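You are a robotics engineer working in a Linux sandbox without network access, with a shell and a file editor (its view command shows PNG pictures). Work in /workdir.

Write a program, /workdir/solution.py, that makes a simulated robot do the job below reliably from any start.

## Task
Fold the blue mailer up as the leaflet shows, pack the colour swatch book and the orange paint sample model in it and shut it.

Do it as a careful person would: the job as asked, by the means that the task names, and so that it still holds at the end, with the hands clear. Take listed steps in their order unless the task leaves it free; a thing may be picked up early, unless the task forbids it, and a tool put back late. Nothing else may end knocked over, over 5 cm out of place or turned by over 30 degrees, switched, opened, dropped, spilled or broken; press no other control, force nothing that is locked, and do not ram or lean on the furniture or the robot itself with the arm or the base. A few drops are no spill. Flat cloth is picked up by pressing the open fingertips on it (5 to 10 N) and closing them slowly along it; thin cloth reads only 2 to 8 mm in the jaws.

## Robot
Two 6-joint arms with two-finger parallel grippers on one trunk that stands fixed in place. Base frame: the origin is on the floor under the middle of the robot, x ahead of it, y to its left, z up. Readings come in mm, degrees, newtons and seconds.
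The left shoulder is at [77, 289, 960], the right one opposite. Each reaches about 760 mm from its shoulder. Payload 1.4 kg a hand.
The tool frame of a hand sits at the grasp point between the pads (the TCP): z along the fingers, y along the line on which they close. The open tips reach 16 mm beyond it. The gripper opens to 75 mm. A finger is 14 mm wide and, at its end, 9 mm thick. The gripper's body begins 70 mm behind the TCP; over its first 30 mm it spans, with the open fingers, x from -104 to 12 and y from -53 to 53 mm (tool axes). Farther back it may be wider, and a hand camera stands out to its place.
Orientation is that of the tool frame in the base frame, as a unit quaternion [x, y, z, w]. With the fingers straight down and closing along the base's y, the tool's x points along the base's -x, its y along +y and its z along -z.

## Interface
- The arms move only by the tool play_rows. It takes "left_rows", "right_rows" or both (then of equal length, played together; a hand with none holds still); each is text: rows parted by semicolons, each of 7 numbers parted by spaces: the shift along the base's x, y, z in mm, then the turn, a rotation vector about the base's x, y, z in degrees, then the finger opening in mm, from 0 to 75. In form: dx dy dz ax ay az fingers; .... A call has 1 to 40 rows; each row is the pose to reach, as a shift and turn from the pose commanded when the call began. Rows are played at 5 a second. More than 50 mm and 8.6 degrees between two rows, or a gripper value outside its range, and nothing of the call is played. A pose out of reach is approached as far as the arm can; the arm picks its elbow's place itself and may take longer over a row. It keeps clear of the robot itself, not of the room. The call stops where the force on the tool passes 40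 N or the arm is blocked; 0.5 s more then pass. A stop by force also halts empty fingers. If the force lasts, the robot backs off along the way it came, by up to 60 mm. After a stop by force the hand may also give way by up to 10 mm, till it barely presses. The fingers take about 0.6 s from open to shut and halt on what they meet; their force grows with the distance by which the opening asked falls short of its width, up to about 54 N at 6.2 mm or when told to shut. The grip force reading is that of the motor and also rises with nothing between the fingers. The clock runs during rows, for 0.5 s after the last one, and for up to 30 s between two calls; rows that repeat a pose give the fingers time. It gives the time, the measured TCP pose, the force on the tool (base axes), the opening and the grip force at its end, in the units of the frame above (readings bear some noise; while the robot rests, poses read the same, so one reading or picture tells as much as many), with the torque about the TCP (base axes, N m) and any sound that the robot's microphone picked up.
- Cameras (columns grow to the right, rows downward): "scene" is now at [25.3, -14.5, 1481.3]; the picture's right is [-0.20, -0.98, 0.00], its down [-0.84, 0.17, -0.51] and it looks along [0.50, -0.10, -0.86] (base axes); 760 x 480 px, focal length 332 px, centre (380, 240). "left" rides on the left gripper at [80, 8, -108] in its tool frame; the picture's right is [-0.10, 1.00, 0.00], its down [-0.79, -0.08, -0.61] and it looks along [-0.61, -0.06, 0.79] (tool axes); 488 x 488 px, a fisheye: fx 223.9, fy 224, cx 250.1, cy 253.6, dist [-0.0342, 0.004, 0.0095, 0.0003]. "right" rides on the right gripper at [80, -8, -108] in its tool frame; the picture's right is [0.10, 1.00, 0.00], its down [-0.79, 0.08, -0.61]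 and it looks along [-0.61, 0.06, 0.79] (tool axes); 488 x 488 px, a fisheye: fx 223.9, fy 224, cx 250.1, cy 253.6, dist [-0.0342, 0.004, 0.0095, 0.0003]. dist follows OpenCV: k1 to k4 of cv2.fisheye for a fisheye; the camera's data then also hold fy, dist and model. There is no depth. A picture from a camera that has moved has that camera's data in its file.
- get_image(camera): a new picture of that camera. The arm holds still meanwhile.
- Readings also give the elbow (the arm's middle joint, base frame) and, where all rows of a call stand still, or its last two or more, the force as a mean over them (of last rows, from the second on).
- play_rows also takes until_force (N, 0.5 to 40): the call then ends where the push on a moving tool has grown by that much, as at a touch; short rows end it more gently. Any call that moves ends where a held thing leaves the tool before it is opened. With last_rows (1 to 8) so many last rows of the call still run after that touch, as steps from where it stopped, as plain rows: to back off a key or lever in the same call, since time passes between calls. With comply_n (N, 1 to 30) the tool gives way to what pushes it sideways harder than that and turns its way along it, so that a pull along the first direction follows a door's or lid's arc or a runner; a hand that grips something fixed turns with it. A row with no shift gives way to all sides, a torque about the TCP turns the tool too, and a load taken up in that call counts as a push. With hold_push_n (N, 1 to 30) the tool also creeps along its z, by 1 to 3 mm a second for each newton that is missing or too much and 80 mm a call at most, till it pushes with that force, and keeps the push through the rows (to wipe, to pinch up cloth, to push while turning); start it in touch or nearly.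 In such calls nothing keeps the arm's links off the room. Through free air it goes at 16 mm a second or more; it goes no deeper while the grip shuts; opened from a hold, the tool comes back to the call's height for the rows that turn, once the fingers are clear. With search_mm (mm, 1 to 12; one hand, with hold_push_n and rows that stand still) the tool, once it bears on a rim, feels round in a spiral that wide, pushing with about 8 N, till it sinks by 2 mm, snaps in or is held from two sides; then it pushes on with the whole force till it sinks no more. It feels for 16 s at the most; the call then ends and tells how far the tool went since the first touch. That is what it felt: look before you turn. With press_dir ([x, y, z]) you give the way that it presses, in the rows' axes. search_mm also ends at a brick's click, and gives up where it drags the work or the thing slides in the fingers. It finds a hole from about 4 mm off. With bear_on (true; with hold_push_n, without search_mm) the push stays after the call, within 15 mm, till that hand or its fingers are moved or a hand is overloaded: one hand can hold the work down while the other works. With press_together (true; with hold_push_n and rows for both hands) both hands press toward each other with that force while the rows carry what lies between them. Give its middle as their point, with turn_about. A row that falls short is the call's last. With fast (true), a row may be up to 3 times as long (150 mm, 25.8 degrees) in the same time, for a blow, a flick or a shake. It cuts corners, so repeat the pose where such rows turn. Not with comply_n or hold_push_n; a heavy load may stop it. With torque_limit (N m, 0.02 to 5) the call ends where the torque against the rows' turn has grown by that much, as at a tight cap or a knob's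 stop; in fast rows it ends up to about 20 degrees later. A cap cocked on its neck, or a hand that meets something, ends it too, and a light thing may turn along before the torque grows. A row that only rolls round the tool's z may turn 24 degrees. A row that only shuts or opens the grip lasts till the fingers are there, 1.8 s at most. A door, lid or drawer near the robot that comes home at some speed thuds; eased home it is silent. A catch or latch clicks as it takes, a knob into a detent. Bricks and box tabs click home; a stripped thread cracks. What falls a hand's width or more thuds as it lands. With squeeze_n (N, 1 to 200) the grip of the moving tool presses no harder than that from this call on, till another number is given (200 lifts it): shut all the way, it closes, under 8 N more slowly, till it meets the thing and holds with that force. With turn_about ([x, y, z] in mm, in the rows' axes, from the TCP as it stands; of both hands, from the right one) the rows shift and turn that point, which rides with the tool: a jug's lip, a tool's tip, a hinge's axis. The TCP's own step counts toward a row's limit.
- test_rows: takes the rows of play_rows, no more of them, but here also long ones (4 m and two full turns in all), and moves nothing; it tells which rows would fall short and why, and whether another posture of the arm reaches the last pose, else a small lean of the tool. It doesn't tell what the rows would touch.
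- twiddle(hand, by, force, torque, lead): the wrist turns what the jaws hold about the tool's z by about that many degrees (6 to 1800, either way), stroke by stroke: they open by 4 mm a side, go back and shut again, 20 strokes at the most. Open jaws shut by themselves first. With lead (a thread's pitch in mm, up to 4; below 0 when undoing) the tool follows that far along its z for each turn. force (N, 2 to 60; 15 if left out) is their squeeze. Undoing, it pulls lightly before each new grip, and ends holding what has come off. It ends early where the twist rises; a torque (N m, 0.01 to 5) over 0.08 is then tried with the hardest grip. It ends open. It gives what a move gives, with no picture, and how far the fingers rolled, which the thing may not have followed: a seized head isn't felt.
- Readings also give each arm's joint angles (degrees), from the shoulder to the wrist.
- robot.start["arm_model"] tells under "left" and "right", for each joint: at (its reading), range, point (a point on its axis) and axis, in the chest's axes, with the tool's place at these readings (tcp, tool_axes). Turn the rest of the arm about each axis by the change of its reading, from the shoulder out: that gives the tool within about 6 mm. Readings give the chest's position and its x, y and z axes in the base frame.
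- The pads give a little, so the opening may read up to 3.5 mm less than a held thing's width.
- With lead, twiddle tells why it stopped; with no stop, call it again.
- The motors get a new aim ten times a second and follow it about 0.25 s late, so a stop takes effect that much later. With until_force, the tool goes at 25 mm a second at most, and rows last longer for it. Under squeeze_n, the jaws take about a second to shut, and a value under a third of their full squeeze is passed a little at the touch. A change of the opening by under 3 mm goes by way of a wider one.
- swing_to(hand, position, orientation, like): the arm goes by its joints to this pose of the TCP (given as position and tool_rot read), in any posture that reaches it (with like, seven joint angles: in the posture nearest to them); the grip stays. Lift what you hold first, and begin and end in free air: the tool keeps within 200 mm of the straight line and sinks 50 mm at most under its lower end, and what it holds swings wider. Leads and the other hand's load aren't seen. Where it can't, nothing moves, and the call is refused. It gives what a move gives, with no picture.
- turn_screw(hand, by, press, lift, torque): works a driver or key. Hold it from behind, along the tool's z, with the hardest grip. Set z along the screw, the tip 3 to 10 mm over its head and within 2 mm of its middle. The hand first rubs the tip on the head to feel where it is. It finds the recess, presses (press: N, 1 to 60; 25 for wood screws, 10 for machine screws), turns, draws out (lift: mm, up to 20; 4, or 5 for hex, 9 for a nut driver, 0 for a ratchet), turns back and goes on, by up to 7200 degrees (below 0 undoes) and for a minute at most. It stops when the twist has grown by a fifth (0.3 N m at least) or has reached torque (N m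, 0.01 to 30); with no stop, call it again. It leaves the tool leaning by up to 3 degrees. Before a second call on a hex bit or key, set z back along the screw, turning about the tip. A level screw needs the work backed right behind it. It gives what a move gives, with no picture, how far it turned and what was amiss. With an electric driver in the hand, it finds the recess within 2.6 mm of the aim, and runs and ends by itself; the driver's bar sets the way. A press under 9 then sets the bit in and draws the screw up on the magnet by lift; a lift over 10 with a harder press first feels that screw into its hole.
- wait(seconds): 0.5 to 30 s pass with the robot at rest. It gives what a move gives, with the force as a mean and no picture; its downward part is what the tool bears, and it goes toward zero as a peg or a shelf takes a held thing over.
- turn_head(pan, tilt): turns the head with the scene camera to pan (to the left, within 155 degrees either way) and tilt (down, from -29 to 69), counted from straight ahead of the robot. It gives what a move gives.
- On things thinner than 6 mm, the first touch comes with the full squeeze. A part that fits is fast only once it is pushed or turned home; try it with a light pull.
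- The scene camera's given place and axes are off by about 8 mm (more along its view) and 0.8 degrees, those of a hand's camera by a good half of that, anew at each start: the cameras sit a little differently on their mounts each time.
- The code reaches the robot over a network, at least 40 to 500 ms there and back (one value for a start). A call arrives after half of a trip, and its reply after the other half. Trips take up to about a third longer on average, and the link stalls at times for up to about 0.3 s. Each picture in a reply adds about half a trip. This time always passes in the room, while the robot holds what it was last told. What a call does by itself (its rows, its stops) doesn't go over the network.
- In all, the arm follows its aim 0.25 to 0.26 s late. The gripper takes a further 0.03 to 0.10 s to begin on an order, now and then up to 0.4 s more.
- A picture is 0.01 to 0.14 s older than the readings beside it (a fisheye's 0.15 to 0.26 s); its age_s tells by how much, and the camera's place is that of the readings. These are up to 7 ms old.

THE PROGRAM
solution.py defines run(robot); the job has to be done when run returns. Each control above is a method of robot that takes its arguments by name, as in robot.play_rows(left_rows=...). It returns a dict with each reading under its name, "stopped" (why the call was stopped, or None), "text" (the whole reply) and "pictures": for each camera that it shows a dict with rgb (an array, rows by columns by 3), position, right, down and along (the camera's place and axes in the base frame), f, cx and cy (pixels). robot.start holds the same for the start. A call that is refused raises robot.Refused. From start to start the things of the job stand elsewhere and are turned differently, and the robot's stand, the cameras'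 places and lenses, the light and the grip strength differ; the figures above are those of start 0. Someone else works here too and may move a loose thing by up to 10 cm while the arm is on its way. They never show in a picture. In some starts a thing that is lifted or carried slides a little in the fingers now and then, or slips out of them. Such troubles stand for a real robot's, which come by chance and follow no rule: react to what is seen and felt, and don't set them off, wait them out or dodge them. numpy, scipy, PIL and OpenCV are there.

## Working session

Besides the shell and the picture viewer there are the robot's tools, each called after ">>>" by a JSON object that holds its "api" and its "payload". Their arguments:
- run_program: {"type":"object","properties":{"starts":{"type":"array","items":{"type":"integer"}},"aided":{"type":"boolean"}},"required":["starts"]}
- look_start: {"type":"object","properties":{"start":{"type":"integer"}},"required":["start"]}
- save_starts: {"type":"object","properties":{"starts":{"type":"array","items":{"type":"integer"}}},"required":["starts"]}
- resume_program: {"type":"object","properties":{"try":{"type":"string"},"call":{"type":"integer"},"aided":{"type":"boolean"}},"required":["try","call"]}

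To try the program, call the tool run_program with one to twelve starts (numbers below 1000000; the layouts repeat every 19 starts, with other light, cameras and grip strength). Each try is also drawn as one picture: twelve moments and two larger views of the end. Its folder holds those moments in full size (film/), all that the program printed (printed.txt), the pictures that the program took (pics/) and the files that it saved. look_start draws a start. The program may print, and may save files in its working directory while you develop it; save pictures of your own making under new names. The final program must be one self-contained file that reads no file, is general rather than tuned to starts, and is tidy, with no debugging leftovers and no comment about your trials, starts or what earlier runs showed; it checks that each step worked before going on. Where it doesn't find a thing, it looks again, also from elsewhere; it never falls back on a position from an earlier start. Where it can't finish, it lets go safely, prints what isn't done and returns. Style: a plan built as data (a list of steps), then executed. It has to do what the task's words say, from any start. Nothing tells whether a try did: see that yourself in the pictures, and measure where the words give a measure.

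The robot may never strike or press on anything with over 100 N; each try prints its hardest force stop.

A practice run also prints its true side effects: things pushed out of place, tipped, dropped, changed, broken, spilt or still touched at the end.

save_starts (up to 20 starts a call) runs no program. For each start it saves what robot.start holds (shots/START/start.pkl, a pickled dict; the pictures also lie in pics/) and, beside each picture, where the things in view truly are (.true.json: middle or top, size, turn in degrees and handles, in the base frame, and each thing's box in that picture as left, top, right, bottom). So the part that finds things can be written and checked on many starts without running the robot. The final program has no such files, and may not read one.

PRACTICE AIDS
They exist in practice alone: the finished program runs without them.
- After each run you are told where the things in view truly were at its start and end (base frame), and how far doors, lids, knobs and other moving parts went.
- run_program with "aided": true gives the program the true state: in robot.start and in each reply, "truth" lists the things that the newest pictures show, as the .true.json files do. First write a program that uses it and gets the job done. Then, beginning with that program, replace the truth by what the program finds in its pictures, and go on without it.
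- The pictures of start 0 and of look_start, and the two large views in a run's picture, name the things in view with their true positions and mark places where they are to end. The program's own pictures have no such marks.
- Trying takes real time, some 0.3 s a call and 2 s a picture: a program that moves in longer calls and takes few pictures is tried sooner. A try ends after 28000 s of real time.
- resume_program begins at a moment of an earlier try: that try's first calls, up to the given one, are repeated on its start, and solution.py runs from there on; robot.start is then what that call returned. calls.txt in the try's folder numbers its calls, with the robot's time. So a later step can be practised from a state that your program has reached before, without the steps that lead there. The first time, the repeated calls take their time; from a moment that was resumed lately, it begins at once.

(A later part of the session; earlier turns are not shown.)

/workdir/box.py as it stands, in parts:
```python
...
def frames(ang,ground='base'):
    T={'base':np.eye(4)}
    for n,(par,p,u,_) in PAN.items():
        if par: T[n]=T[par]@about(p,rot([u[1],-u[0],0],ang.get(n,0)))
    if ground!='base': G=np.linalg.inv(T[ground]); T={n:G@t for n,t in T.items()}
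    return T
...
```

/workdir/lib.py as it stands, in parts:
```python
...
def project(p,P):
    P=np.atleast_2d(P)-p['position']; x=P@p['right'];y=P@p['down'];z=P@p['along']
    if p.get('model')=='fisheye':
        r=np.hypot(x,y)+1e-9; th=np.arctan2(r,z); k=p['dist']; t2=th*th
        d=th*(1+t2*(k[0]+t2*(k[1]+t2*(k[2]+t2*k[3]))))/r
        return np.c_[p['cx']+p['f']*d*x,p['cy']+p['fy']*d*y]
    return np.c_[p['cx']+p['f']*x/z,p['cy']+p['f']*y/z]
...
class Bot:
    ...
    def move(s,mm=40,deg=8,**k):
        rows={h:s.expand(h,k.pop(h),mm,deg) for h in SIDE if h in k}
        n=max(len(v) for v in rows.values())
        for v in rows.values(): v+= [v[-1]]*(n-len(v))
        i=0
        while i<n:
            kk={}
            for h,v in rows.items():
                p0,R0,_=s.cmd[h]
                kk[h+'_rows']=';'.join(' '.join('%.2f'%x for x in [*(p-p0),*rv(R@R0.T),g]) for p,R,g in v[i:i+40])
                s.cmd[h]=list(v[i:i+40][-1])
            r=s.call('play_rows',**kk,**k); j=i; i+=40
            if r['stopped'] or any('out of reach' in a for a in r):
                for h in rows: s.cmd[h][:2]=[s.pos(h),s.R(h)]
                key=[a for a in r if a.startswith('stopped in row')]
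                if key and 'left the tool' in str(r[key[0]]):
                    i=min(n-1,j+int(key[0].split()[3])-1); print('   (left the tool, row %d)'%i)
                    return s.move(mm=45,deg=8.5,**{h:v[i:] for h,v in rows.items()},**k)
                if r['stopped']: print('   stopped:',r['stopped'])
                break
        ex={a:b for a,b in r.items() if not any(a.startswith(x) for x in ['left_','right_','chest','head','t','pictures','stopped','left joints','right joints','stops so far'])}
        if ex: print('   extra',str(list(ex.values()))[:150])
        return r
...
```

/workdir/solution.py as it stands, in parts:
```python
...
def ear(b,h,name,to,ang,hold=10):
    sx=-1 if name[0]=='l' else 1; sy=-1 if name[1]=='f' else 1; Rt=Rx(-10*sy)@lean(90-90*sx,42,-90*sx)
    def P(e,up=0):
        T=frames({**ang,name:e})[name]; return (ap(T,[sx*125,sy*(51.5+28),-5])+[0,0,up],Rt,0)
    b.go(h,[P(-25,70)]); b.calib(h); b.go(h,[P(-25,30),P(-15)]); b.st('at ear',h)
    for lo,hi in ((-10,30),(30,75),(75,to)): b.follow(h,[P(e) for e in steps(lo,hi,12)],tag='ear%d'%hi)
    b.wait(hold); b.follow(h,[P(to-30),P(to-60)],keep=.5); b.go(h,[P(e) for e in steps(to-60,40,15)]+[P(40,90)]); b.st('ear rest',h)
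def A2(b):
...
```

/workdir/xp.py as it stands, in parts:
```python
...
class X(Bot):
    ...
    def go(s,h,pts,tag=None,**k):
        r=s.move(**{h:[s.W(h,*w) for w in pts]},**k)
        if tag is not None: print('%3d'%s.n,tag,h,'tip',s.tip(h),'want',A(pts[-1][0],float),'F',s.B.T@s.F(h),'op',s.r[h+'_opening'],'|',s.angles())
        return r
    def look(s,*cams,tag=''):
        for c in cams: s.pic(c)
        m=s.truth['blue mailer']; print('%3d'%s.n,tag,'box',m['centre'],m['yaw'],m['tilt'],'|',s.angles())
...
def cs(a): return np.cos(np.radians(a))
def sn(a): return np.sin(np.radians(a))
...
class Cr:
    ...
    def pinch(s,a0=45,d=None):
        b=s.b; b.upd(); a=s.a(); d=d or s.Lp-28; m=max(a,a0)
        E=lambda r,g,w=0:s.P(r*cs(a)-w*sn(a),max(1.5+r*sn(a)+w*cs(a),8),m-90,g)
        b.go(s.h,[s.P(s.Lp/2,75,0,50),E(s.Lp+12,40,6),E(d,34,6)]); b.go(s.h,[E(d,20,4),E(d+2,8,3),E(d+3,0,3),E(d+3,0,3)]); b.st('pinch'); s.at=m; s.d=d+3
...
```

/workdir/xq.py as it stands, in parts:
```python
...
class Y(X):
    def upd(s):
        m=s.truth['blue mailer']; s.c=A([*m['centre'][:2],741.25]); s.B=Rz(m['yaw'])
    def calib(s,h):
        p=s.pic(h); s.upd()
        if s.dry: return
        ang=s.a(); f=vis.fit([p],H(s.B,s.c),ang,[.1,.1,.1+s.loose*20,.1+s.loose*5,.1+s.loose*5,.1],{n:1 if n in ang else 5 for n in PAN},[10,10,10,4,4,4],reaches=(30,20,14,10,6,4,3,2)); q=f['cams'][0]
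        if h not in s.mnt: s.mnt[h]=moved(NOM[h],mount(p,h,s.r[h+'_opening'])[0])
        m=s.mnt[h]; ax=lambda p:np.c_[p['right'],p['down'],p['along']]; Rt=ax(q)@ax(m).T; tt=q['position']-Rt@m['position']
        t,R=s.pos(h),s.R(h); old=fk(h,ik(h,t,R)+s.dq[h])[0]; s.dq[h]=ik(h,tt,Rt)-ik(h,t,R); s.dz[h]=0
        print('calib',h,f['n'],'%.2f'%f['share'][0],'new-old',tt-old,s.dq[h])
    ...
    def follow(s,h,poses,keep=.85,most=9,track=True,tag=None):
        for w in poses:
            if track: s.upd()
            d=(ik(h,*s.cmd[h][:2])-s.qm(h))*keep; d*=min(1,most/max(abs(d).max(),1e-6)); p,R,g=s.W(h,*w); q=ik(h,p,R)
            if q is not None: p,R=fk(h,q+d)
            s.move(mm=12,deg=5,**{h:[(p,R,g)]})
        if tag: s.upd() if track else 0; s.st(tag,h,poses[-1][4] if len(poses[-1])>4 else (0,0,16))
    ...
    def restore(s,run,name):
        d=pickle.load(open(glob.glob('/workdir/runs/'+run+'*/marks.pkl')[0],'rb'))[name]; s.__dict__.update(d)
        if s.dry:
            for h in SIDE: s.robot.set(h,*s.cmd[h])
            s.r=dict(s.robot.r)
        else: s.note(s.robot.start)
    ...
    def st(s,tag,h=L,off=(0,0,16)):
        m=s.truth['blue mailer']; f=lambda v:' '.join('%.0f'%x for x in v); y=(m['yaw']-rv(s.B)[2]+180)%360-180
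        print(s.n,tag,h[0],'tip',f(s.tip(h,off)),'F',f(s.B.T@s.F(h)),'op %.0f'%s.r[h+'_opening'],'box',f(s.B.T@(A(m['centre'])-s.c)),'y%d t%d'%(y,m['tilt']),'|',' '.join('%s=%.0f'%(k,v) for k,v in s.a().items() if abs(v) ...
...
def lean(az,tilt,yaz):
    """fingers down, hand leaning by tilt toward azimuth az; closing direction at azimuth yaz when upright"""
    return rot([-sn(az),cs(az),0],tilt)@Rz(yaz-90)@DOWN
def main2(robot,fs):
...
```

View /workdir/v/leaf.png

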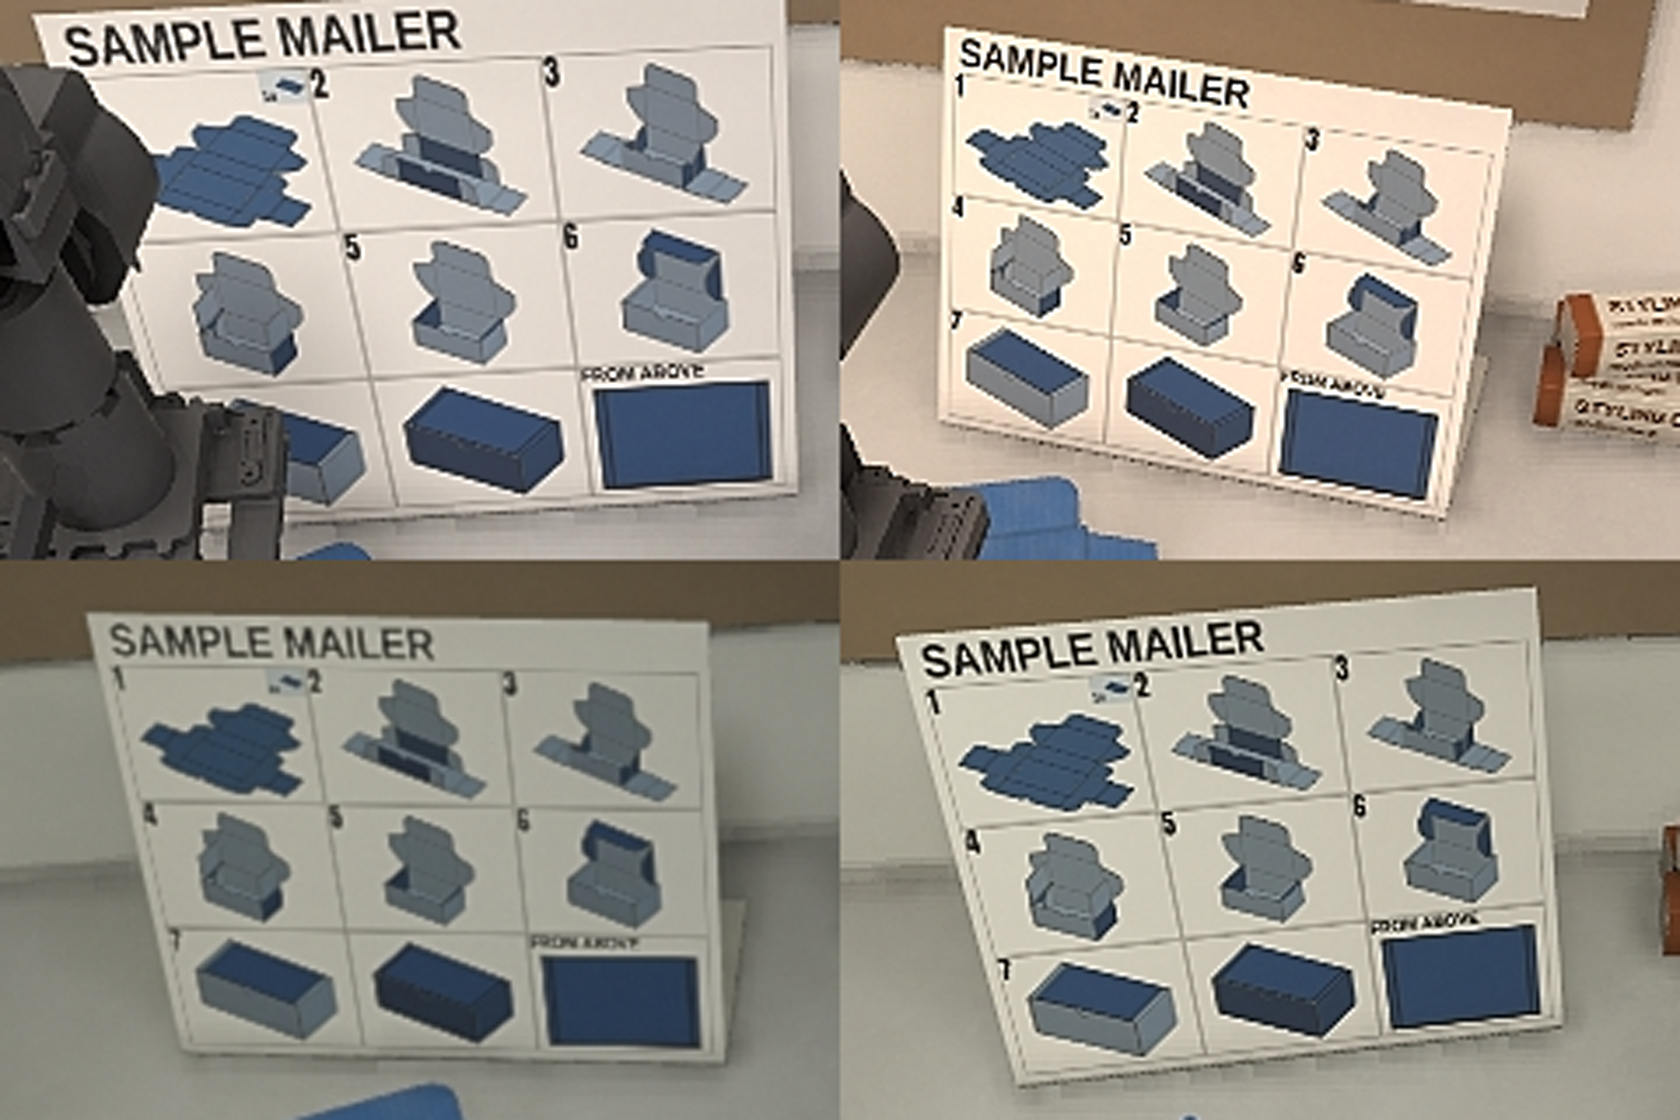

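```bash
cd /workdir; cat lg; cat fing.py flat.py dry.py mont.py
```

```text
#!/bin/bash
# lg N [from] : logs of the last N runs
for r in $(ls -d /workdir/runs/* | tail -${1:-1}); do echo $r; cut -c1-190 $r/log.txt | sed 's/want \[[^]]*\]//; s/  */ /g' | tail -n +${2:-1}; done; date +%H:%M
from flat import *
NOM={}
for h,s in SIDE.items():
    al=unit([-.61,-.06*s,.79]); ri=unit([-.1*s,1,0]); ri=unit(ri-al*(al@ri))
    NOM[h]=dict(position=A([80,8.*s,-108]),right=ri,down=np.cross(al,ri),along=al)
# x0, tip thickness, knee (y,z), shoulder (y,z), corner (y,z), inner edge: x at the tip, x at z=-40
SH=A([6.9,2.52,7.28,-11.16,20.2,-42.3,0,0,-6.6,-44.9])
def fpoints(sh,g):
    P=[];T=[]
    for s in (1,-1):
        y=lambda d:s*(g/2+d)
        pl=[A([sh[0],y(sh[1]),16]),A([sh[0],y(sh[2]),sh[3]]),A([sh[0],y(sh[4]),sh[5]]),A([sh[0],y(sh[6]),sh[7]])]
        sg=[(pl[0],pl[1],10,s),(pl[1],pl[2],12,s),(A([sh[9],y(0),-40]),A([sh[8],y(0),16]),14,s),(A([sh[8],y(0),16]),A([sh[0],y(0),16]),3,s),(A([sh[0],y(0),16]),pl[0],1,s)]
        for a,b,n,o in sg:
            for f in (np.arange(n)+.7)/(n+.4): P.append(a+(b-a)*f); T.append(unit(b-a)*o)
    return A(P),A(T)
def fedges(p,P,T,reach):
    im=np.log(p['rgb'].astype(np.float32).sum(2)+25); u=project(p,P); t=project(p,P+T*.3)-u
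    n=np.c_[t[:,1],-t[:,0]]; n/=np.linalg.norm(n,axis=1)[:,None]
    s=np.arange(-reach-2,reach+2.01,.5); G=u[:,None]+s[None,:,None]*n[:,None]
    C=np.exp(map_coordinates(im,[G[...,1],G[...,0]],order=1)); dark=np.median(np.exp(map_coordinates(im,(u-n*3).T[::-1],order=1)))
    g=(C[:,6:-2]+C[:,5:-3]-C[:,3:-5]-C[:,2:-6]); g=np.where((C[:,:-8]<dark*1.7)&(C[:,8:]>C[:,:-8]*1.35),g,0)
    k=g.argmax(1); i=np.arange(len(P)); good=(g[i,k]>dark*.4)&(k>0)&(k<g.shape[1]-1)
    k=np.clip(k,1,g.shape[1]-2); a,b,c=g[i,k-1],g[i,k],g[i,k+1]; d=s[4:-4][k]+.5*np.clip(.5*(a-c)/(a-2*b+c-1e-6),-.5,.5)
    return u+n*d[:,None],n,good
def mount(p,h,g,sh=SH,x=None):
    p={**p,**NOM[h]}; P,T=fpoints(sh,g); x=np.zeros(6) if x is None else x
    for reach in [16,10,5,3,2]:
        e,n,ok=fedges(moved(p,x),P,T,reach)
        f=lambda x:np.r_[np.sum((project(moved(p,x),P[ok])-e[ok])*n[ok],1)/.5,x[:3]/4,x[3:]/.008]
        x=least_squares(f,x,loss='soft_l1',f_scale=max(1,reach/4),x_scale=[1,1,1,.003,.003,.003]).x
    return x,ok.sum(),np.median(abs(f(x)))*.74,(p,e,n,ok)
from lib import *
from scipy.ndimage import map_coordinates, gaussian_filter
from scipy.optimize import least_squares
# right half of the outline, from the front middle to the tip of the flap
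HALF=A([(10,-112),(85,-112),(105,-109),(131,-96),(131,-58),(127,-54),(95,-54),(95,-52),(149,-52),(150,-48.5),(213.5,-45.5),(213.5,-11),(213.5,11),(213.5,45.5),(150,48.5),(149,52),(95,52),(95,54),(127,54),(131,58),(131,96),(105,109),(85,112),(85,114.5),(97,120),(113,135),(128,160),(128,189),(77,208),(72,213),(72,252),(67,264),(55,269),(0,269)],float)
SKIP={5,6,7,11,15,16,17,22,8,14,28}
def segs(H):
    S=[(H[i],H[i+1]) for i in range(len(H)-1) if i not in SKIP]
    return S+[(b*[-1,1],a*[-1,1]) for a,b in S]
def samples(H,step=4):
    P=[];N=[];I=[]
    for k,(a,b) in enumerate(segs(H)):
        L=np.linalg.norm(b-a); n=max(1,int(L/step)); d=(b-a)/L
        for f in (np.arange(n)+.5)/n:
            if L>20 and min(f,1-f)*L<3: continue
            P.append(a+(b-a)*f); N.append([d[1],-d[0]]); I.append(k)
    return A(P),A(N),A(I)
def chan(p):
    im=p['rgb'].astype(np.float32); return im
def moved(p,x):
    R=Rot.from_rotvec(x[3:6]).as_matrix(); q=dict(p); q['position']=p['position']+x[:3]
    for k in ['right','down','along']: q[k]=R@p[k]
    return q
def edges(p,P,N,reach):
    im=p['rgb'].astype(np.float32); u=project(p,P); v=project(p,P+N*.5)-u
    T=project(p,P+np.cross(N,[0,0,1])*.5)-u; n=np.c_[T[:,1],-T[:,0]]; n/=np.linalg.norm(n,axis=1)[:,None]; n*=np.sign(np.sum(n*v,1))[:,None]
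    s=np.arange(-reach-3,reach+3.01,.5); G=u[:,None]+s[None,:,None]*n[:,None]
    C=np.stack([map_coordinates(im[:,:,c],[G[...,1],G[...,0]],order=1) for c in range(3)],-1)
    bl=(C[...,2]-C[...,0]); blue=bl/(C.sum(-1)+30)>.1; grey=(bl/(C.sum(-1)+30)<.04)&(C.sum(-1)>200)
    g=bl[:,4:-8]+bl[:,5:-7]-bl[:,7:-5]-bl[:,8:-4]; ok=blue[:,0:-12]&grey[:,12:]
    g=np.where(ok,g,0); k=g.argmax(1); i=np.arange(len(P)); good=(g[i,k]>15)&(k>0)&(k<g.shape[1]-1)
    k=np.clip(k,1,g.shape[1]-2); a,b,c=g[i,k-1],g[i,k],g[i,k+1]; d=s[6:-6][k]+.5*np.clip(.5*(a-c)/(a-2*b+c-1e-6),-.5,.5)
    return u+n*d[:,None],n,good
def fit(p,c,B,H=HALF,x=None):
    P,N,I=samples(H); P=np.c_[P,0*P[:,0]]@B.T+[c[0],c[1],742.5]; N=np.c_[N,0*N[:,0]]@B.T
    x=np.zeros(6) if x is None else x
    for reach in [30,20,12,6,3,2]:
        e,n,g=edges(moved(p,x),P,N,reach)
        f=lambda x:np.r_[np.sum((project(moved(p,x),P[g])-e[g])*n[g],1),x[:3]/30,x[3:]/.1]
        x=least_squares(f,x,loss='soft_l1',f_scale=max(.5,reach/8),x_scale=[1,1,1,.003,.003,.003]).x
    return x,g.sum(),np.sqrt(np.median(f(x)**2))*1.48,(e,n,g,I,P,N)
"""offline kinematic dry run: python3 dry.py START"""
import sys,io,contextlib; from lib import *
import os; os.environ["ST"]=sys.argv[1]
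import xp, solution
st=int(sys.argv[1]); S=pickle.load(open(f'shots/{st%19}/start.pkl','rb'))
T={}
for c in ['scene','left','right']:
    for t in json.load(open(f'shots/{st%19}/pics/000_{c}.true.json'))['things']: T[t['name']]=t
BAD={}
class Fake:
    dry=True
    def __init__(s):
        s.start=dict(S,truth=list(T.values())); s.r=dict(S); s.n=0
    def set(s,h,p,R,g=None):
        q=ik(h,p,R); m=margin(h,p,R)
        if m<3 and m<BAD.get(s.n,[9])[0]: BAD[s.n]=(round(m),h,p,q)
        s.r[h+'_position']=list(p); s.r[h+'_tool_rot']=Rot.from_matrix(R).as_quat()
        if g is not None: s.r[h+'_opening']=g
    def play_rows(s,**k):
        s.n+=1; n=0
        for h in SIDE:
            if h+'_rows' in k:
                p,R=A(s.r[h+'_position']),Rot.from_quat(s.r[h+'_tool_rot']).as_matrix()
                for row in k[h+'_rows'].split(';'):
                    v=A(row.split(),float); s.set(h,p+v[:3],Rot.from_rotvec(np.radians(v[3:6])).as_matrix()@R,v[6])
                n=k[h+'_rows'].count(';')+1
        s.r['t']+=n*.2+.7; return dict(s.r)
    def swing_to(s,hand,position,orientation,like=None): s.n+=1; s.set(hand,A(position),Rot.from_quat(orientation).as_matrix()); return dict(s.r)
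    def __getattr__(s,n):
        def f(**k): s.n+=1; return dict(s.r)
        return f
Bot.save=lambda s:None
f=Fake()
with contextlib.redirect_stdout(io.StringIO()): solution.run(f)
[print('call',k,*v) for k,v in list(BAD.items())[:8]]
print('dry ok' if not BAD else 'BAD',f.n,'calls',round(f.r['t']),'s')
import sys,glob,cv2,numpy as np,os
# usage: mont.py run cols scale pattern...
run=sorted(glob.glob('/workdir/runs/*'))[-1] if sys.argv[1]=='-' else glob.glob('/workdir/runs/'+sys.argv[1]+'*')[0]
cols=int(sys.argv[2]); sc=float(sys.argv[3]); fs=[]
crop=os.environ.get('CROP')
for p in sys.argv[4:]: fs+=sorted(glob.glob(run+'/'+(p if '/' in p else 'pics/'+p)+'.png'))
ims=[]
for f in fs:
    im=cv2.imread(f); im=(255*np.clip(im/np.percentile(im,97),0,1)**.75).astype(np.uint8)
    if crop and im.shape[1]!=488: a=list(map(int,crop.split(','))); im=im[a[1]:a[3],a[0]:a[2]]; im=cv2.resize(im,None,fx=488/im.shape[0],fy=488/im.shape[0],interpolation=cv2.INTER_CUBIC)
    im=cv2.resize(im,None,fx=sc,fy=sc,interpolation=cv2.INTER_CUBIC if sc>1 else cv2.INTER_AREA); cv2.putText(im,os.path.basename(f)[:-4],(4,16),0,.55,(0,255,255),2); ims.append(im)
H=max(i.shape[0] for i in ims);W=max(i.shape[1] for i in ims); rows=-(-len(ims)//cols)
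o=np.zeros((rows*H,cols*W,3),np.uint8)
for k,i in enumerate(ims): o[k//cols*H:k//cols*H+i.shape[0],k%cols*W:k%cols*W+i.shape[1]]=i
cv2.imwrite('/workdir/v/m.png',o); print(run,len(fs),o.shape)
```

```bash
cd /workdir; ./lg 1 1
```

```text
/workdir/runs/020_start4
calib right 242 0.99 new-old [ 0.6 -5.1 -3.3] [ 0.1 1.8 -2.3 2.9 1.2 -2.1]
calib left 226 1.00 new-old [ 1.8 -0.6 1.7] [-0.1 0.1 -0.7 0.4 0.2 1.1]
 8 touch left 0.7 [-55.2 -44.1 1.2] F [ 0. -0.2 4. ] q [ 25.5 33.1 117.4 28.4 90.9 -41.5]
11 lift l tip -58 -74 23 F -2 -4 21 op 56 box 0 -2 -0 y0 t0 | F=43 
12 released l tip -56 -82 28 F 2 1 -1 op 75 box 1 5 1 y0 t0 | F=13 
 stopped: stopped in row 10 (left hand): the force on the tool passed its limit at 40 N (the readings are from after the stop); the commanded pose is now the measured one
14 pinch l tip -53 -62 27 F -0 1 4 op 2 box -0 31 -0 y0 t0 | F=34 
15 turn90 l tip -54 -26 49 F -1 -1 11 op 2 box 1 35 -0 y-1 t0 | F=78 
18 over l tip -57 -22 36 F -2 1 5 op 2 box -3 -7 -0 y1 t0 | F=138 rfe=-4 lfe=-4 
 24 box [441.0, 54.0, 742.0] -90.0 0 | FW=71 LBE=1 LFE=-1 LLW=1 RFE=-1
24 rest l tip -296 -130 194 F 1 0 0 op 40 box -5 21 1 y1 t0 | F=71 
calib right 182 0.98 new-old [ 2.4 -5.2 -1.5] [-1.1 1.9 -2. 3.2 -0. -3.9]
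27 Rpinch r tip 51 -59 23 F 1 -1 1 op 2 box 0 0 1 y0 t0 | F=71 
28 R90 r tip 51 -54 20 F 1 -2 11 op 2 box -5 0 -0 y0 t0 | F=89 
MARK held 28
calib left 210 0.99 new-old [-2.4 -0.4 -0.1] [ 0.1 -0.7 0.5 -0.6 0.3 1.4]
31 at ear l tip -121 -66 30 F 1 -0 1 op 0 box 0 0 -0 y0 t0 | F=90 
35 ear30 l tip -123 -40 27 F -0 -5 -0 op 0 box 0 0 1 y0 t0 | F=90 lfe=28 
39 ear75 l tip -101 -11 29 F -1 -2 1 op 0 box 0 0 -0 y0 t0 | F=90 lfe=86 
45 ear135 l tip -60 -17 28 F -0 4 0 op 0 box 0 0 -0 y0 t0 | F=90 lfe=149 
49 ear rest l tip -119 -31 114 F 1 -1 -1 op 0 box 0 0 1 y0 t0 | F=90 lfe=89 
 50 box [441.0, 59.0, 742.0] -90.0 0 | FW=90 LBE=1 LFE=89 LLW=1 RFE=-1
MARK ear 50
calib left 171 0.94 new-old [ 1.3 -2.5 -2.9] [ 0.5 -0.8 1.2 -2.1 0.2 1.7]
53 lifted r tip 52 -55 67 F 0 0 -2 op 2 box -1 -4 35 y0 t8 | F=83 lfe=89 
54 under l tip -199 1 42 F -3 3 -1 op 0 box 1 -5 34 y0 t8 | F=83 lfe=89 lo=11 lt=6 li=5 
55 down r tip 53 -55 20 F 2 0 13 op 2 box -1 -1 1 y0 t0 | F=90 lfe=89 lo=18 lt=8 li=7 
 56 box [440.0, 60.0, 742.0] -90.0 0 | FW=90 LBE=1 LFE=89 LIW=7 LLW=1 LOW=18 LWT=8 RFE=-1
60 side60 l tip -144 -0 87 F -1 2 -1 op 0 box 0 0 1 y0 t0 | F=90 lfe=89 lo=52 lt=12 li=7 
64 side90 l tip -93 -1 107 F -0 3 1 op 0 box 0 0 1 y0 t0 | F=90 lfe=89 lo=82 lt=10 li=5 
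 65 box [440.0, 60.0, 742.0] -90.0 0 | FW=90 LBE=1 LFE=89 LIW=5 LLW=1 LOW=82 LWT=10 RFE=-1
MARK up 65
69 roll45 l tip -52 1 96 F 1 3 3 op 34 box 0 0 -0 y0 t0 | F=90 lfe=90 lo=90 lt=37 li=14 
73 roll90 l tip -44 0 64 F -1 -1 1 op 47 box 0 0 -0 y0 t0 | F=90 lfe=89 lo=85 lt=83 li=11 
 75 box [440.0, 60.0, 741.0] -90.0 0 | FW=90 LBE=1 LFE=89 LIW=11 LLW=1 LOW=85 LWT=83 RFE=-1
78 roll125 l tip -48 1 42 F -0 0 2 op 42 box 0 0 -0 y0 t0 | F=90 lfe=89 lo=88 lt=98 li=27 
81 roll155 l tip -63 0 24 F 0 -2 3 op 26 box 0 0 -0 y0 t0 | F=90 lfe=89 lo=90 lt=99 li=60 
 (left the tool, row 0)
 (left the tool, row 0)
85 roll175 l tip -76 -1 20 F 1 -1 2 op 12 box 0 0 1 y0 t0 | F=89 lfe=89 lo=90 lt=70 li=108 
 87 box [441.0, 63.0, 742.0] -90.0 0 | FW=89 LBE=1 LFE=90 LIW=108 LLW=1 LOW=90 LWT=70 RFE=-1
88 squeeze l tip -81 -1 20 F 1 -1 0 op 8 box -0 -1 1 y0 t0 | F=89 lfe=90 lo=90 lt=70 li=110 
MARK sq 88
89 let go l tip -85 -1 95 F -0 -0 -2 op 40 box -0 -1 1 y0 t0 | F=90 lfe=90 lo=90 lt=70 li=109 
90 R open r tip 14 -16 64 F 1 -1 -1 op 41 box -28 21 1 y0 t0 | F=85 lfe=90 lo=90 lt=70 li=109 
 92 box [462.0, 91.0, 742.0] -90.0 0 | FW=85 LBE=1 LFE=90 LIW=109 LLW=1 LOW=90 LWT=70 RFE=-1
MARK one 92
12:22
```

View /workdir/runs/020_start4/film.png

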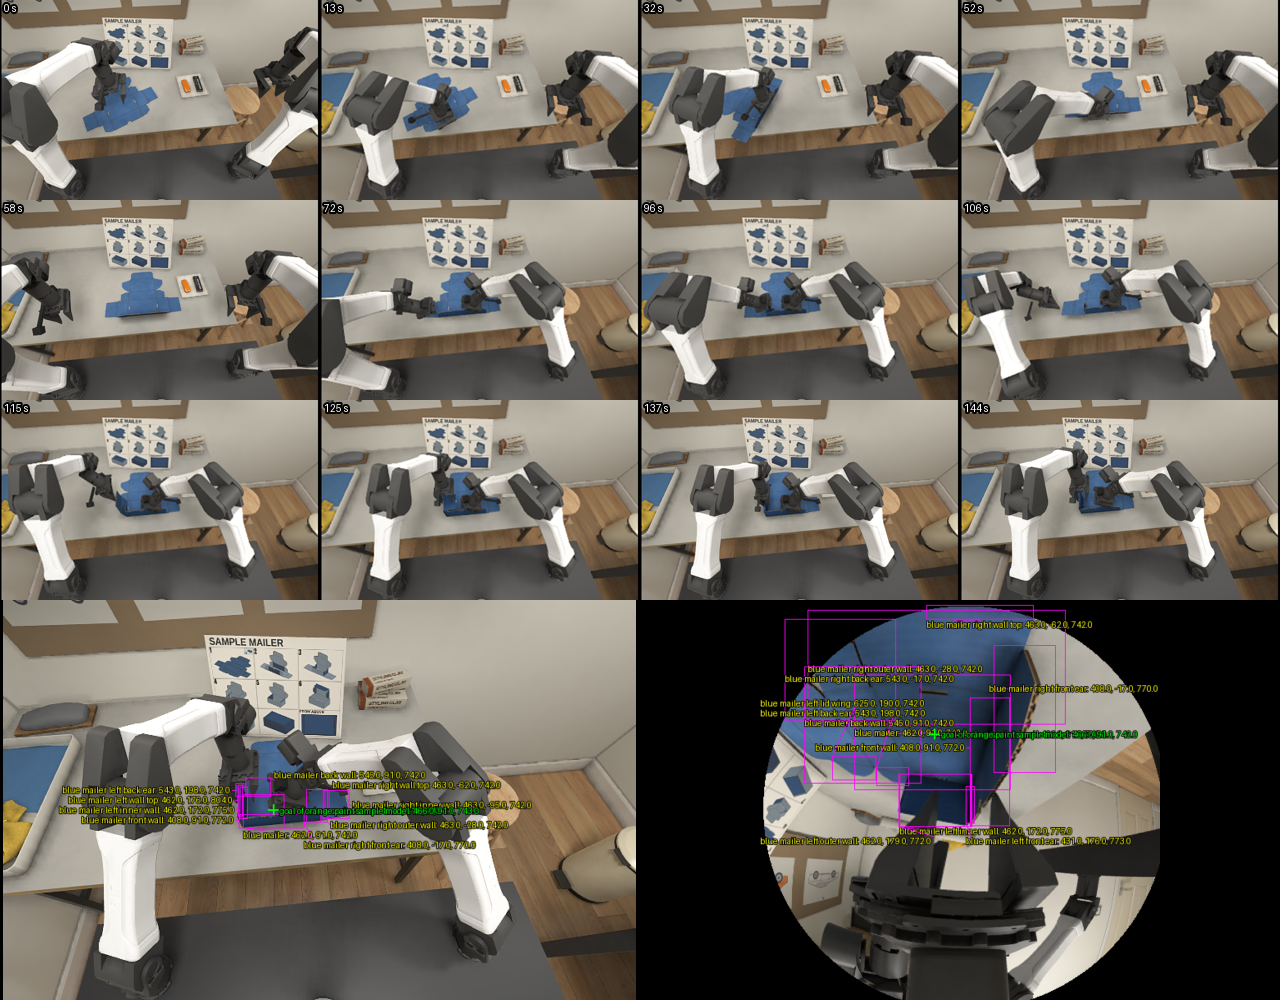

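```bash
cd /workdir
cp solution.py exp_A2.py
python3 - <<'E'
import pickle
L=pickle.load(open('runs/020_start4/log.pkl','rb'))
ks=set()
for i,(n,k,r,c) in enumerate(L):
    new=[a for a in r if a not in ks]; ks|=set(new)
    if i>0 and new: print(i+1,n,{a:str(r[a])[:150] for a in new if a not in('pictures','truth','text')})
    if 'click' in r['text'] or 'heard' in r['text'] or 'sound' in r['text']: print(i+1,[l for l in r['text'].split('\n') if 'click' in l or 'sound' in l or 'heard' in l])
print(L[83][2]['text'][:1500])
for t in L[-2][2]['truth'][:4]: print(t)
E
cat > top.py <<'E'
from lib import *
ims=[]
for s in range(19):
    p=pickle.load(open(f'shots/{s}/start.pkl','rb'))['pictures']['scene']
    X,Y=np.meshgrid(np.arange(900,100,-3.2),np.arange(750,-450,-3.2),indexing='ij')
    u=project(p,np.c_[X.ravel(),Y.ravel(),0*X.ravel()+740]).reshape(*X.shape,2).astype(np.float32)
    im=cv2.remap(p['rgb'][:,:,::-1].copy(),u[...,0],u[...,1],cv2.INTER_LINEAR); im=(255*np.clip(im/np.percentile(im,97),0,1)**.8).astype(np.uint8)
    for x in (200,400,600): cv2.line(im,(0,int((900-x)/3.2)),(400,int((900-x)/3.2)),(0,0,255),1)
    for y in (-300,0,300): cv2.line(im,(int((750-y)/3.2),0),(int((750-y)/3.2),400),(0,0,255),1)
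    cv2.putText(im,str(s),(4,20),0,.7,(0,255,255),2); ims.append(im)
ims.append(0*im)
cv2.imwrite('v/top.png',np.vstack([np.hstack(ims[i:i+4]) for i in range(0,20,4)]))
E
python3 top.py
```

```text
3 get_image {'taken': ''}
5 play_rows {"left joints allow a turn about the tool's z of": '[70.0, -170.0]'}
13 play_rows {'stops so far': '1, the hardest at 40 N', 'stopped in row 10 (left hand)': 'the force on the tool passed its limit at 40 N (the readings are from after the stop); the commanded pose is now the measured one'}
18 wait {'left_mean force': '[-1.47, 1.29, 4.61]', 'right_mean force': '[0.1, 0.06, -0.06]'}
82 play_rows {'stopped in row 1 (left hand)': 'the held thing left the tool; the commanded pose is now the measured one'}
t: 136.2
left_position: [436.3, 147.7, 779.4]
left_tool_rot: [0.007, 1.0, -0.005, -0.016]
left_force: [-0.6, -1.6, 0.3]
left_torque: [0.01, -0.02, 0.0]
left_opening: 11.7
left_finger_force: 0.0
left_joint angles: [19.6, 51.2, 0.0, 77.8, 52.6, 88.9, 18.8]
left_elbow: [271.9, 224.8, 1127.1]
right_position: [384.9, 11.0, 787.1]
right_tool_rot: [-0.669, 0.692, 0.189, 0.197]
right_force: [0.3, 0.5, -0.2]
right_torque: [-0.04, -0.02, 0.05]
right_opening: 2.3
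right_finger_force: 57.8
right_joint angles: [38.9, 38.0, 0.0, 101.6, 18.2, 66.7, -44.5]
right_elbow: [203.3, -185.3, 1166.9]
left joints allow a turn about the tool's z of: [140.0, -100.0]
chest position: [0.1, 0.2, 960.1]
chest axes: [[1.0, 0.0, 0.0], [0.0, 1.0, 0.0], [0.0, 0.0, 1.0]]
head pan, tilt: [-5.3, 58.1]
stops so far: 1, the hardest at 40 N
stopped in row 1 (left hand): the held thing left the tool; the commanded pose is now the measured one
{'name': 'blue mailer', 'centre': [462.0, 91.0, 742.0], 'size': [176.0, 103.0, 3.0], 'yaw': -90.0, 'tilt': 0, 'foot_top_z': [740.0, 743.0]}
{'name': 'colour swatch book', 'centre': [567.0, -295.0, 752.0], 'size': [115.0, 36.0, 16.0], 'yaw': -179.0, 'tilt': 0, 'foot_top_z': [744.0, 760.0]}
{'name': 'blue mailer inside', 'top': [466.0, 91.0, 743.0], 'size': [132.0, 76.0], 'yaw': -90.0}
{'name': 'orange paint sample model', 'centre': [562.0, -219.0, 753.0], 'size': [100.0, 42.0, 19.0], 'yaw': -174.0, 'tilt': 0, 'foot_top_z': [744.0, 763.0]}
```

View /workdir/v/top.png

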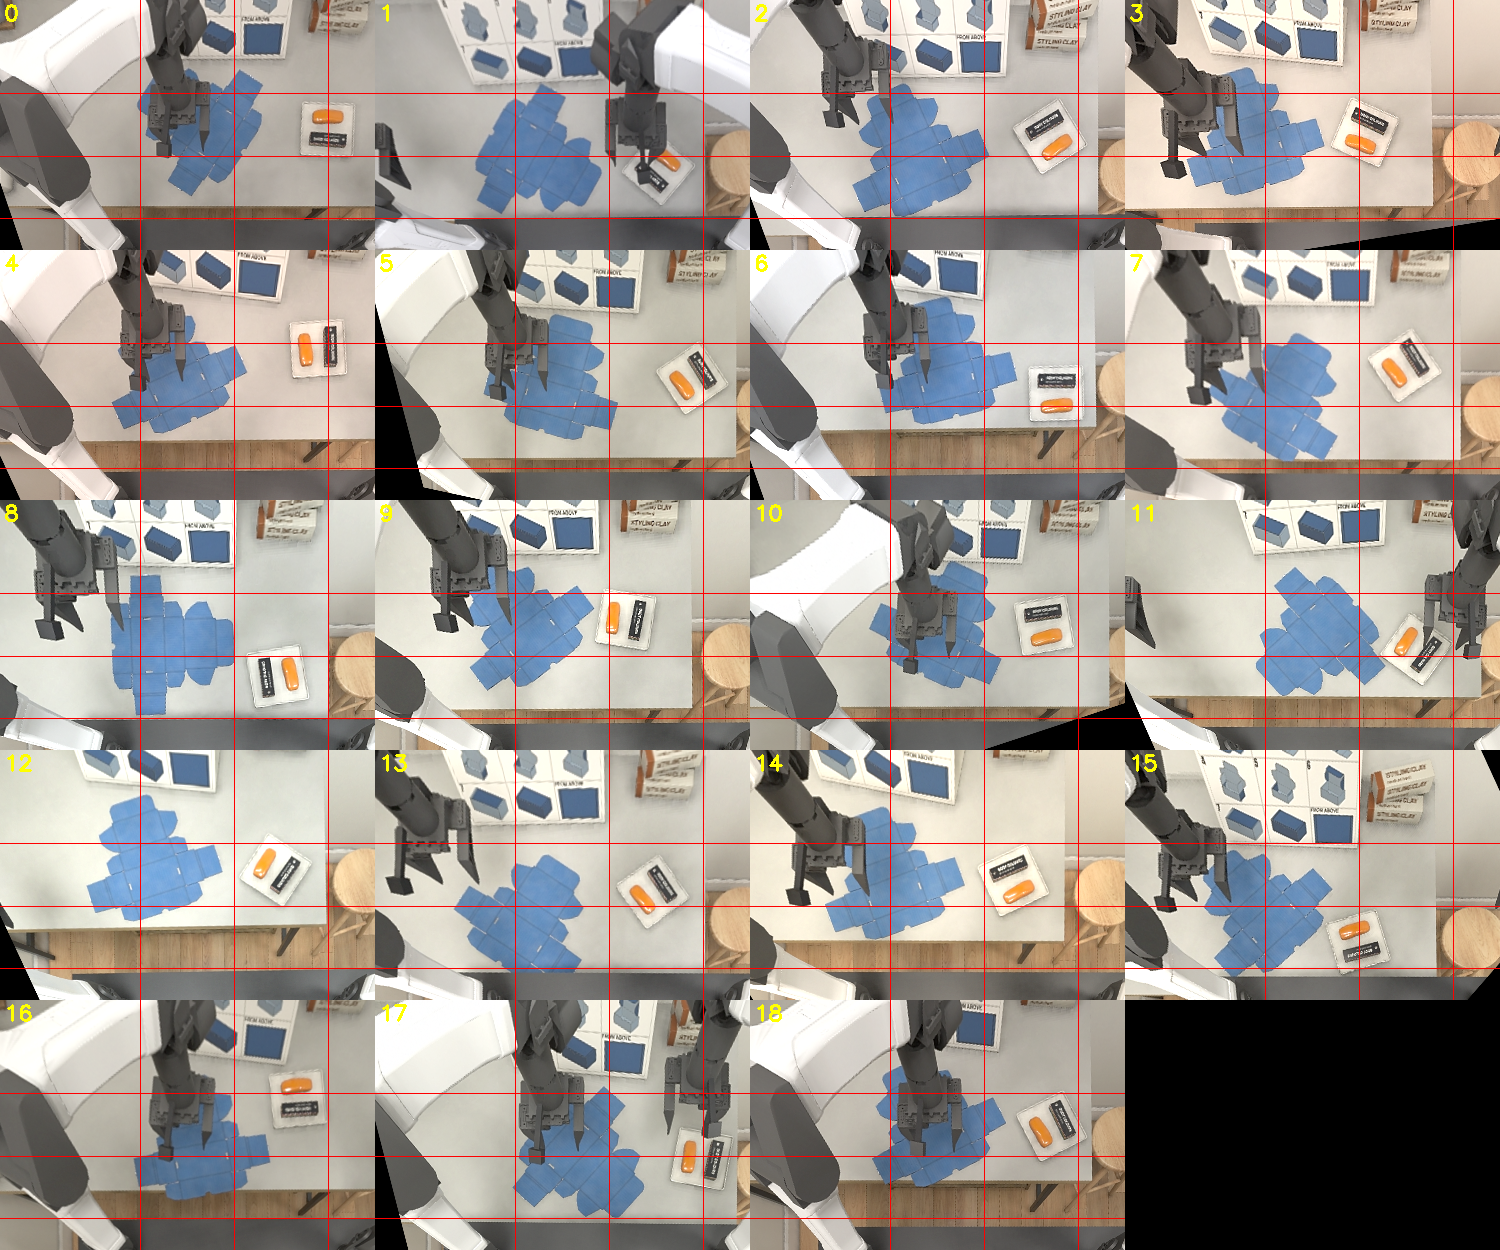

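```bash
cd /workdir; ls runs/020_start4/pics runs/020_start4/film; python3 - <<'E'
import pickle
L=pickle.load(open('runs/020_start4/log.pkl','rb'))
for t in L[-2][2]['truth']:
    if 'left' in t['name']: print(t)
E
python3 - <<'E'
import cv2,glob,numpy as np
fs=sorted(glob.glob('/workdir/runs/020_start4/pics/*left.png'))[-3:]
o=[]
for f in fs:
    im=cv2.imread(f); im=(255*np.clip(im/np.percentile(im,97),0,1)**.6).astype(np.uint8); o.append(cv2.resize(im[120:420,110:390],None,fx=2,fy=2,interpolation=cv2.INTER_CUBIC))
cv2.imwrite('/workdir/v/m.png',np.hstack(o)); print(fs)
E
```

```text
runs/020_start4/film:
00_0s.png
01_13s.png
02_32s.png
03_52s.png
04_58s.png
05_72s.png
06_96s.png
07_106s.png
08_115s.png
09_125s.png
10_137s.png
11_144s.png

runs/020_start4/pics:
000_left.json
000_left.png
000_right.json
000_right.png
000_scene.json
000_scene.png
003_right.json
003_right.png
007_left.json
007_left.png
032_scene.json
032_scene.png
034_right.json
034_right.png
040_left.json
040_left.png
063_scene.json
063_scene.png
065_left.json
065_left.png
070_scene.json
070_scene.png
080_scene.json
080_scene.png
090_scene.json
090_scene.png
091_left.json
091_left.png
103_scene.json
103_scene.png
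104_left.json
104_left.png
108_scene.json
108_scene.png
109_left.json
109_left.png
{'name': 'blue mailer left wall top', 'centre': [462.0, 176.0, 804.0], 'moves': 'turns', 'axis': [1.0, 0.0, 0.0], 'pivot': [462.0, 179.0, 803.0], 'now': 69.7, 'shut_open': [90.0, 0.0]}
{'name': 'blue mailer left inner wall', 'centre': [462.0, 172.0, 775.0], 'handles': [[462.0, 171.0, 753.0]], 'moves': 'turns', 'axis': [1.0, 0.0, 0.0], 'pivot': [462.0, 173.0, 805.0], 'now': 108.8, 'shut_open': [90.0, 0.0]}
{'name': 'blue mailer left front ear', 'centre': [431.0, 176.0, 773.0], 'handles': [[448.0, 176.0, 770.0]], 'moves': 'turns', 'axis': [0.09, 0.0, -1.0], 'pivot': [408.0, 175.0, 773.0], 'now': 89.5, 'shut_open': [90.0, 0.0]}
{'name': 'blue mailer left outer wall', 'centre': [462.0, 179.0, 772.0], 'moves': 'turns', 'axis': [1.0, 0.0, 0.0], 'pivot': [462.0, 179.0, 742.0], 'now': 89.8, 'shut_open': [90.0, 0.0]}
{'name': 'blue mailer left back ear', 'centre': [543.0, 198.0, 742.0], 'handles': [[539.0, 215.0, 742.0]], 'moves': 'turns', 'axis': [1.0, 0.0, 0.0], 'pivot': [545.0, 176.0, 742.0], 'now': 1.2, 'shut_open': [90.0, 0.0]}
['/workdir/runs/020_start4/pics/091_left.png', '/workdir/runs/020_start4/pics/104_left.png', '/workdir/runs/020_start4/pics/109_left.png']
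```

View /workdir/v/m.png

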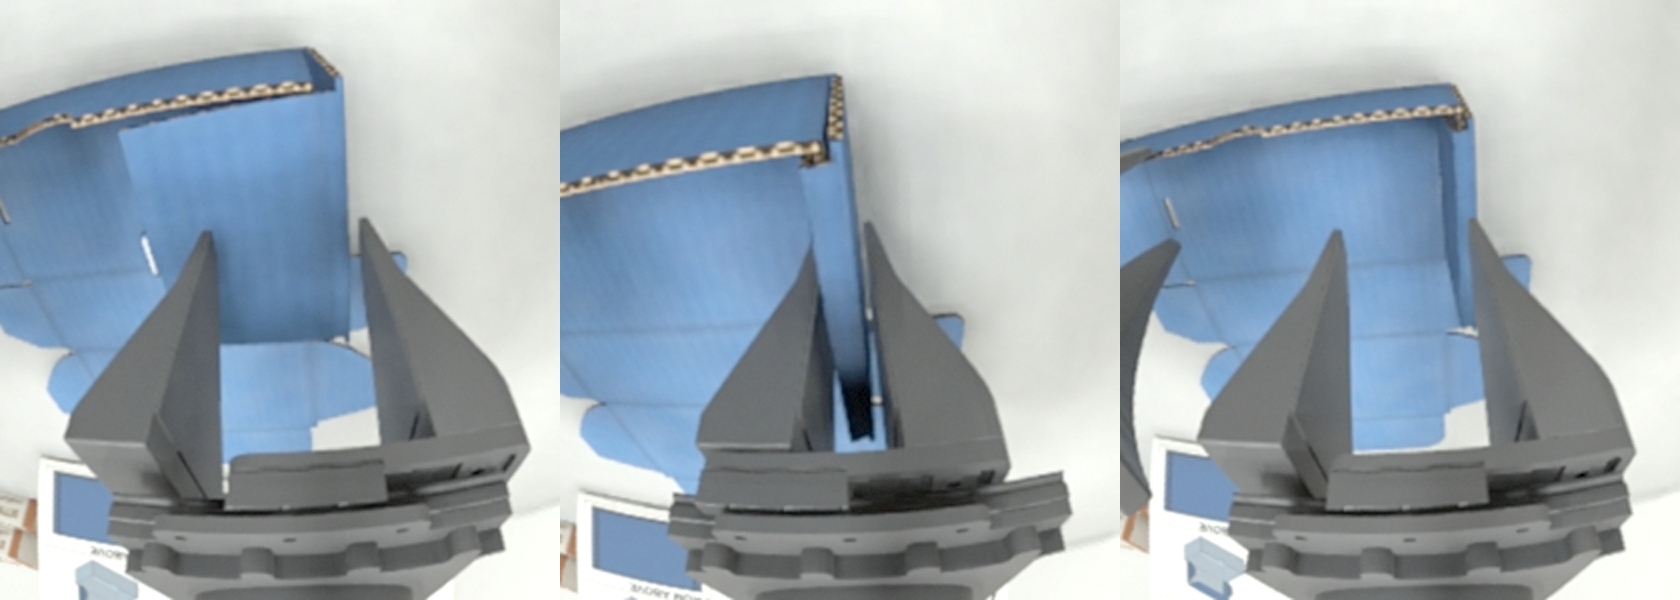

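```bash
cd /workdir; cat > solution.py <<'E'
import sys; sys.path.insert(0,'/workdir')
from xq import *
def FP(f,g=0,F=0,x=0,psi=0,fl=0,s=20,dz=0,back=0):
    t,R=pinch(frames({'F':f})['F'],(x,-51.5-s),(-sn(psi),cs(psi)),fl); return (t+[0,0,dz]-R[:,2]*back,R,g,(0,0,-F))
RH=lambda f,**k:FP(f,x=50,psi=30,fl=1,s=25,**k)
def C1(b):
    b.restore('020','sq'); import glob
    log=pickle.load(open('/workdir/runs/020_start4/log.pkl','rb'))
    b.cmd[L]=[b.pos(L),b.R(L),40]
    b.look('scene'); b.upd(); b.calib(L)
    T=lambda z,F=0,x=-85:(A([x,0,z]),lean(180,0,0+180),0,(0,0,-F))
    b.go(L,[T(80),T(68)]); b.st('above')
    for F in (3,6,10,15,20):
        b.go(L,[T(62,F)]*3); b.st('press%d'%F)
    b.go(L,[T(90)]); b.st('off'); b.look(L)
    for f in (85,80,75,70,60,45,90):
        b.follow(R,[RH(f,F=5)]*3); b.st('F%d'%f,R); print(b.r['right_torque'])
    b.look('scene')
def run(robot): main2(robot,C1)
E
sed -i 's/n=int(os.environ.get(.ST.) or os.getcwd().split(.start.)\[-1\].split(._.)\[0\]); b=Y/n=int(os.environ.get("ST") or __import__("re").findall(r"start(\\d+)",os.getcwd())[-1]); b=Y/' xq.py; grep -n "b=Y" xq.py
```

```text
58:    n=int(os.environ.get("ST") or __import__("re").findall(r"start(\d+)",os.getcwd())[-1]); b=Y(robot); b.dry=getattr(robot,'dry',False) is True
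```

```bash
cd /workdir; sed -n '86,92p' runs/020_start4/calls.txt | cut -c1-150; tail -25 runs/020_start4/calls.txt | cut -c1-110
```

```text
86 137.2 s get_image
87 137.4 s get_image
88 139.2 s play_rows
89 141.2 s play_rows
90 143.4 s play_rows
91 143.5 s get_image
92 143.7 s get_image
68 120.1 s play_rows
69 121.2 s play_rows
70 122.0 s play_rows
71 123.3 s play_rows
72 124.8 s play_rows
73 125.6 s play_rows
74 125.7 s get_image
75 125.9 s get_image
76 126.9 s play_rows
77 128.2 s play_rows
78 129.5 s play_rows
79 130.4 s play_rows
80 131.7 s play_rows
81 132.6 s play_rows
82 133.9 s play_rows
83 134.8 s play_rows
84 136.2 s play_rows
85 137.1 s play_rows
86 137.2 s get_image
87 137.4 s get_image
88 139.2 s play_rows
89 141.2 s play_rows
90 143.4 s play_rows
91 143.5 s get_image
92 143.7 s get_image
```

```bash
cd /workdir; sed -i 's/b.cmd\[L\]=\[b.pos(L),b.R(L),40\]/b.cmd[L]=list(log[88][3][L]); b.cmd[L][2]=40/' solution.py; echo ok
```

```text
ok
```

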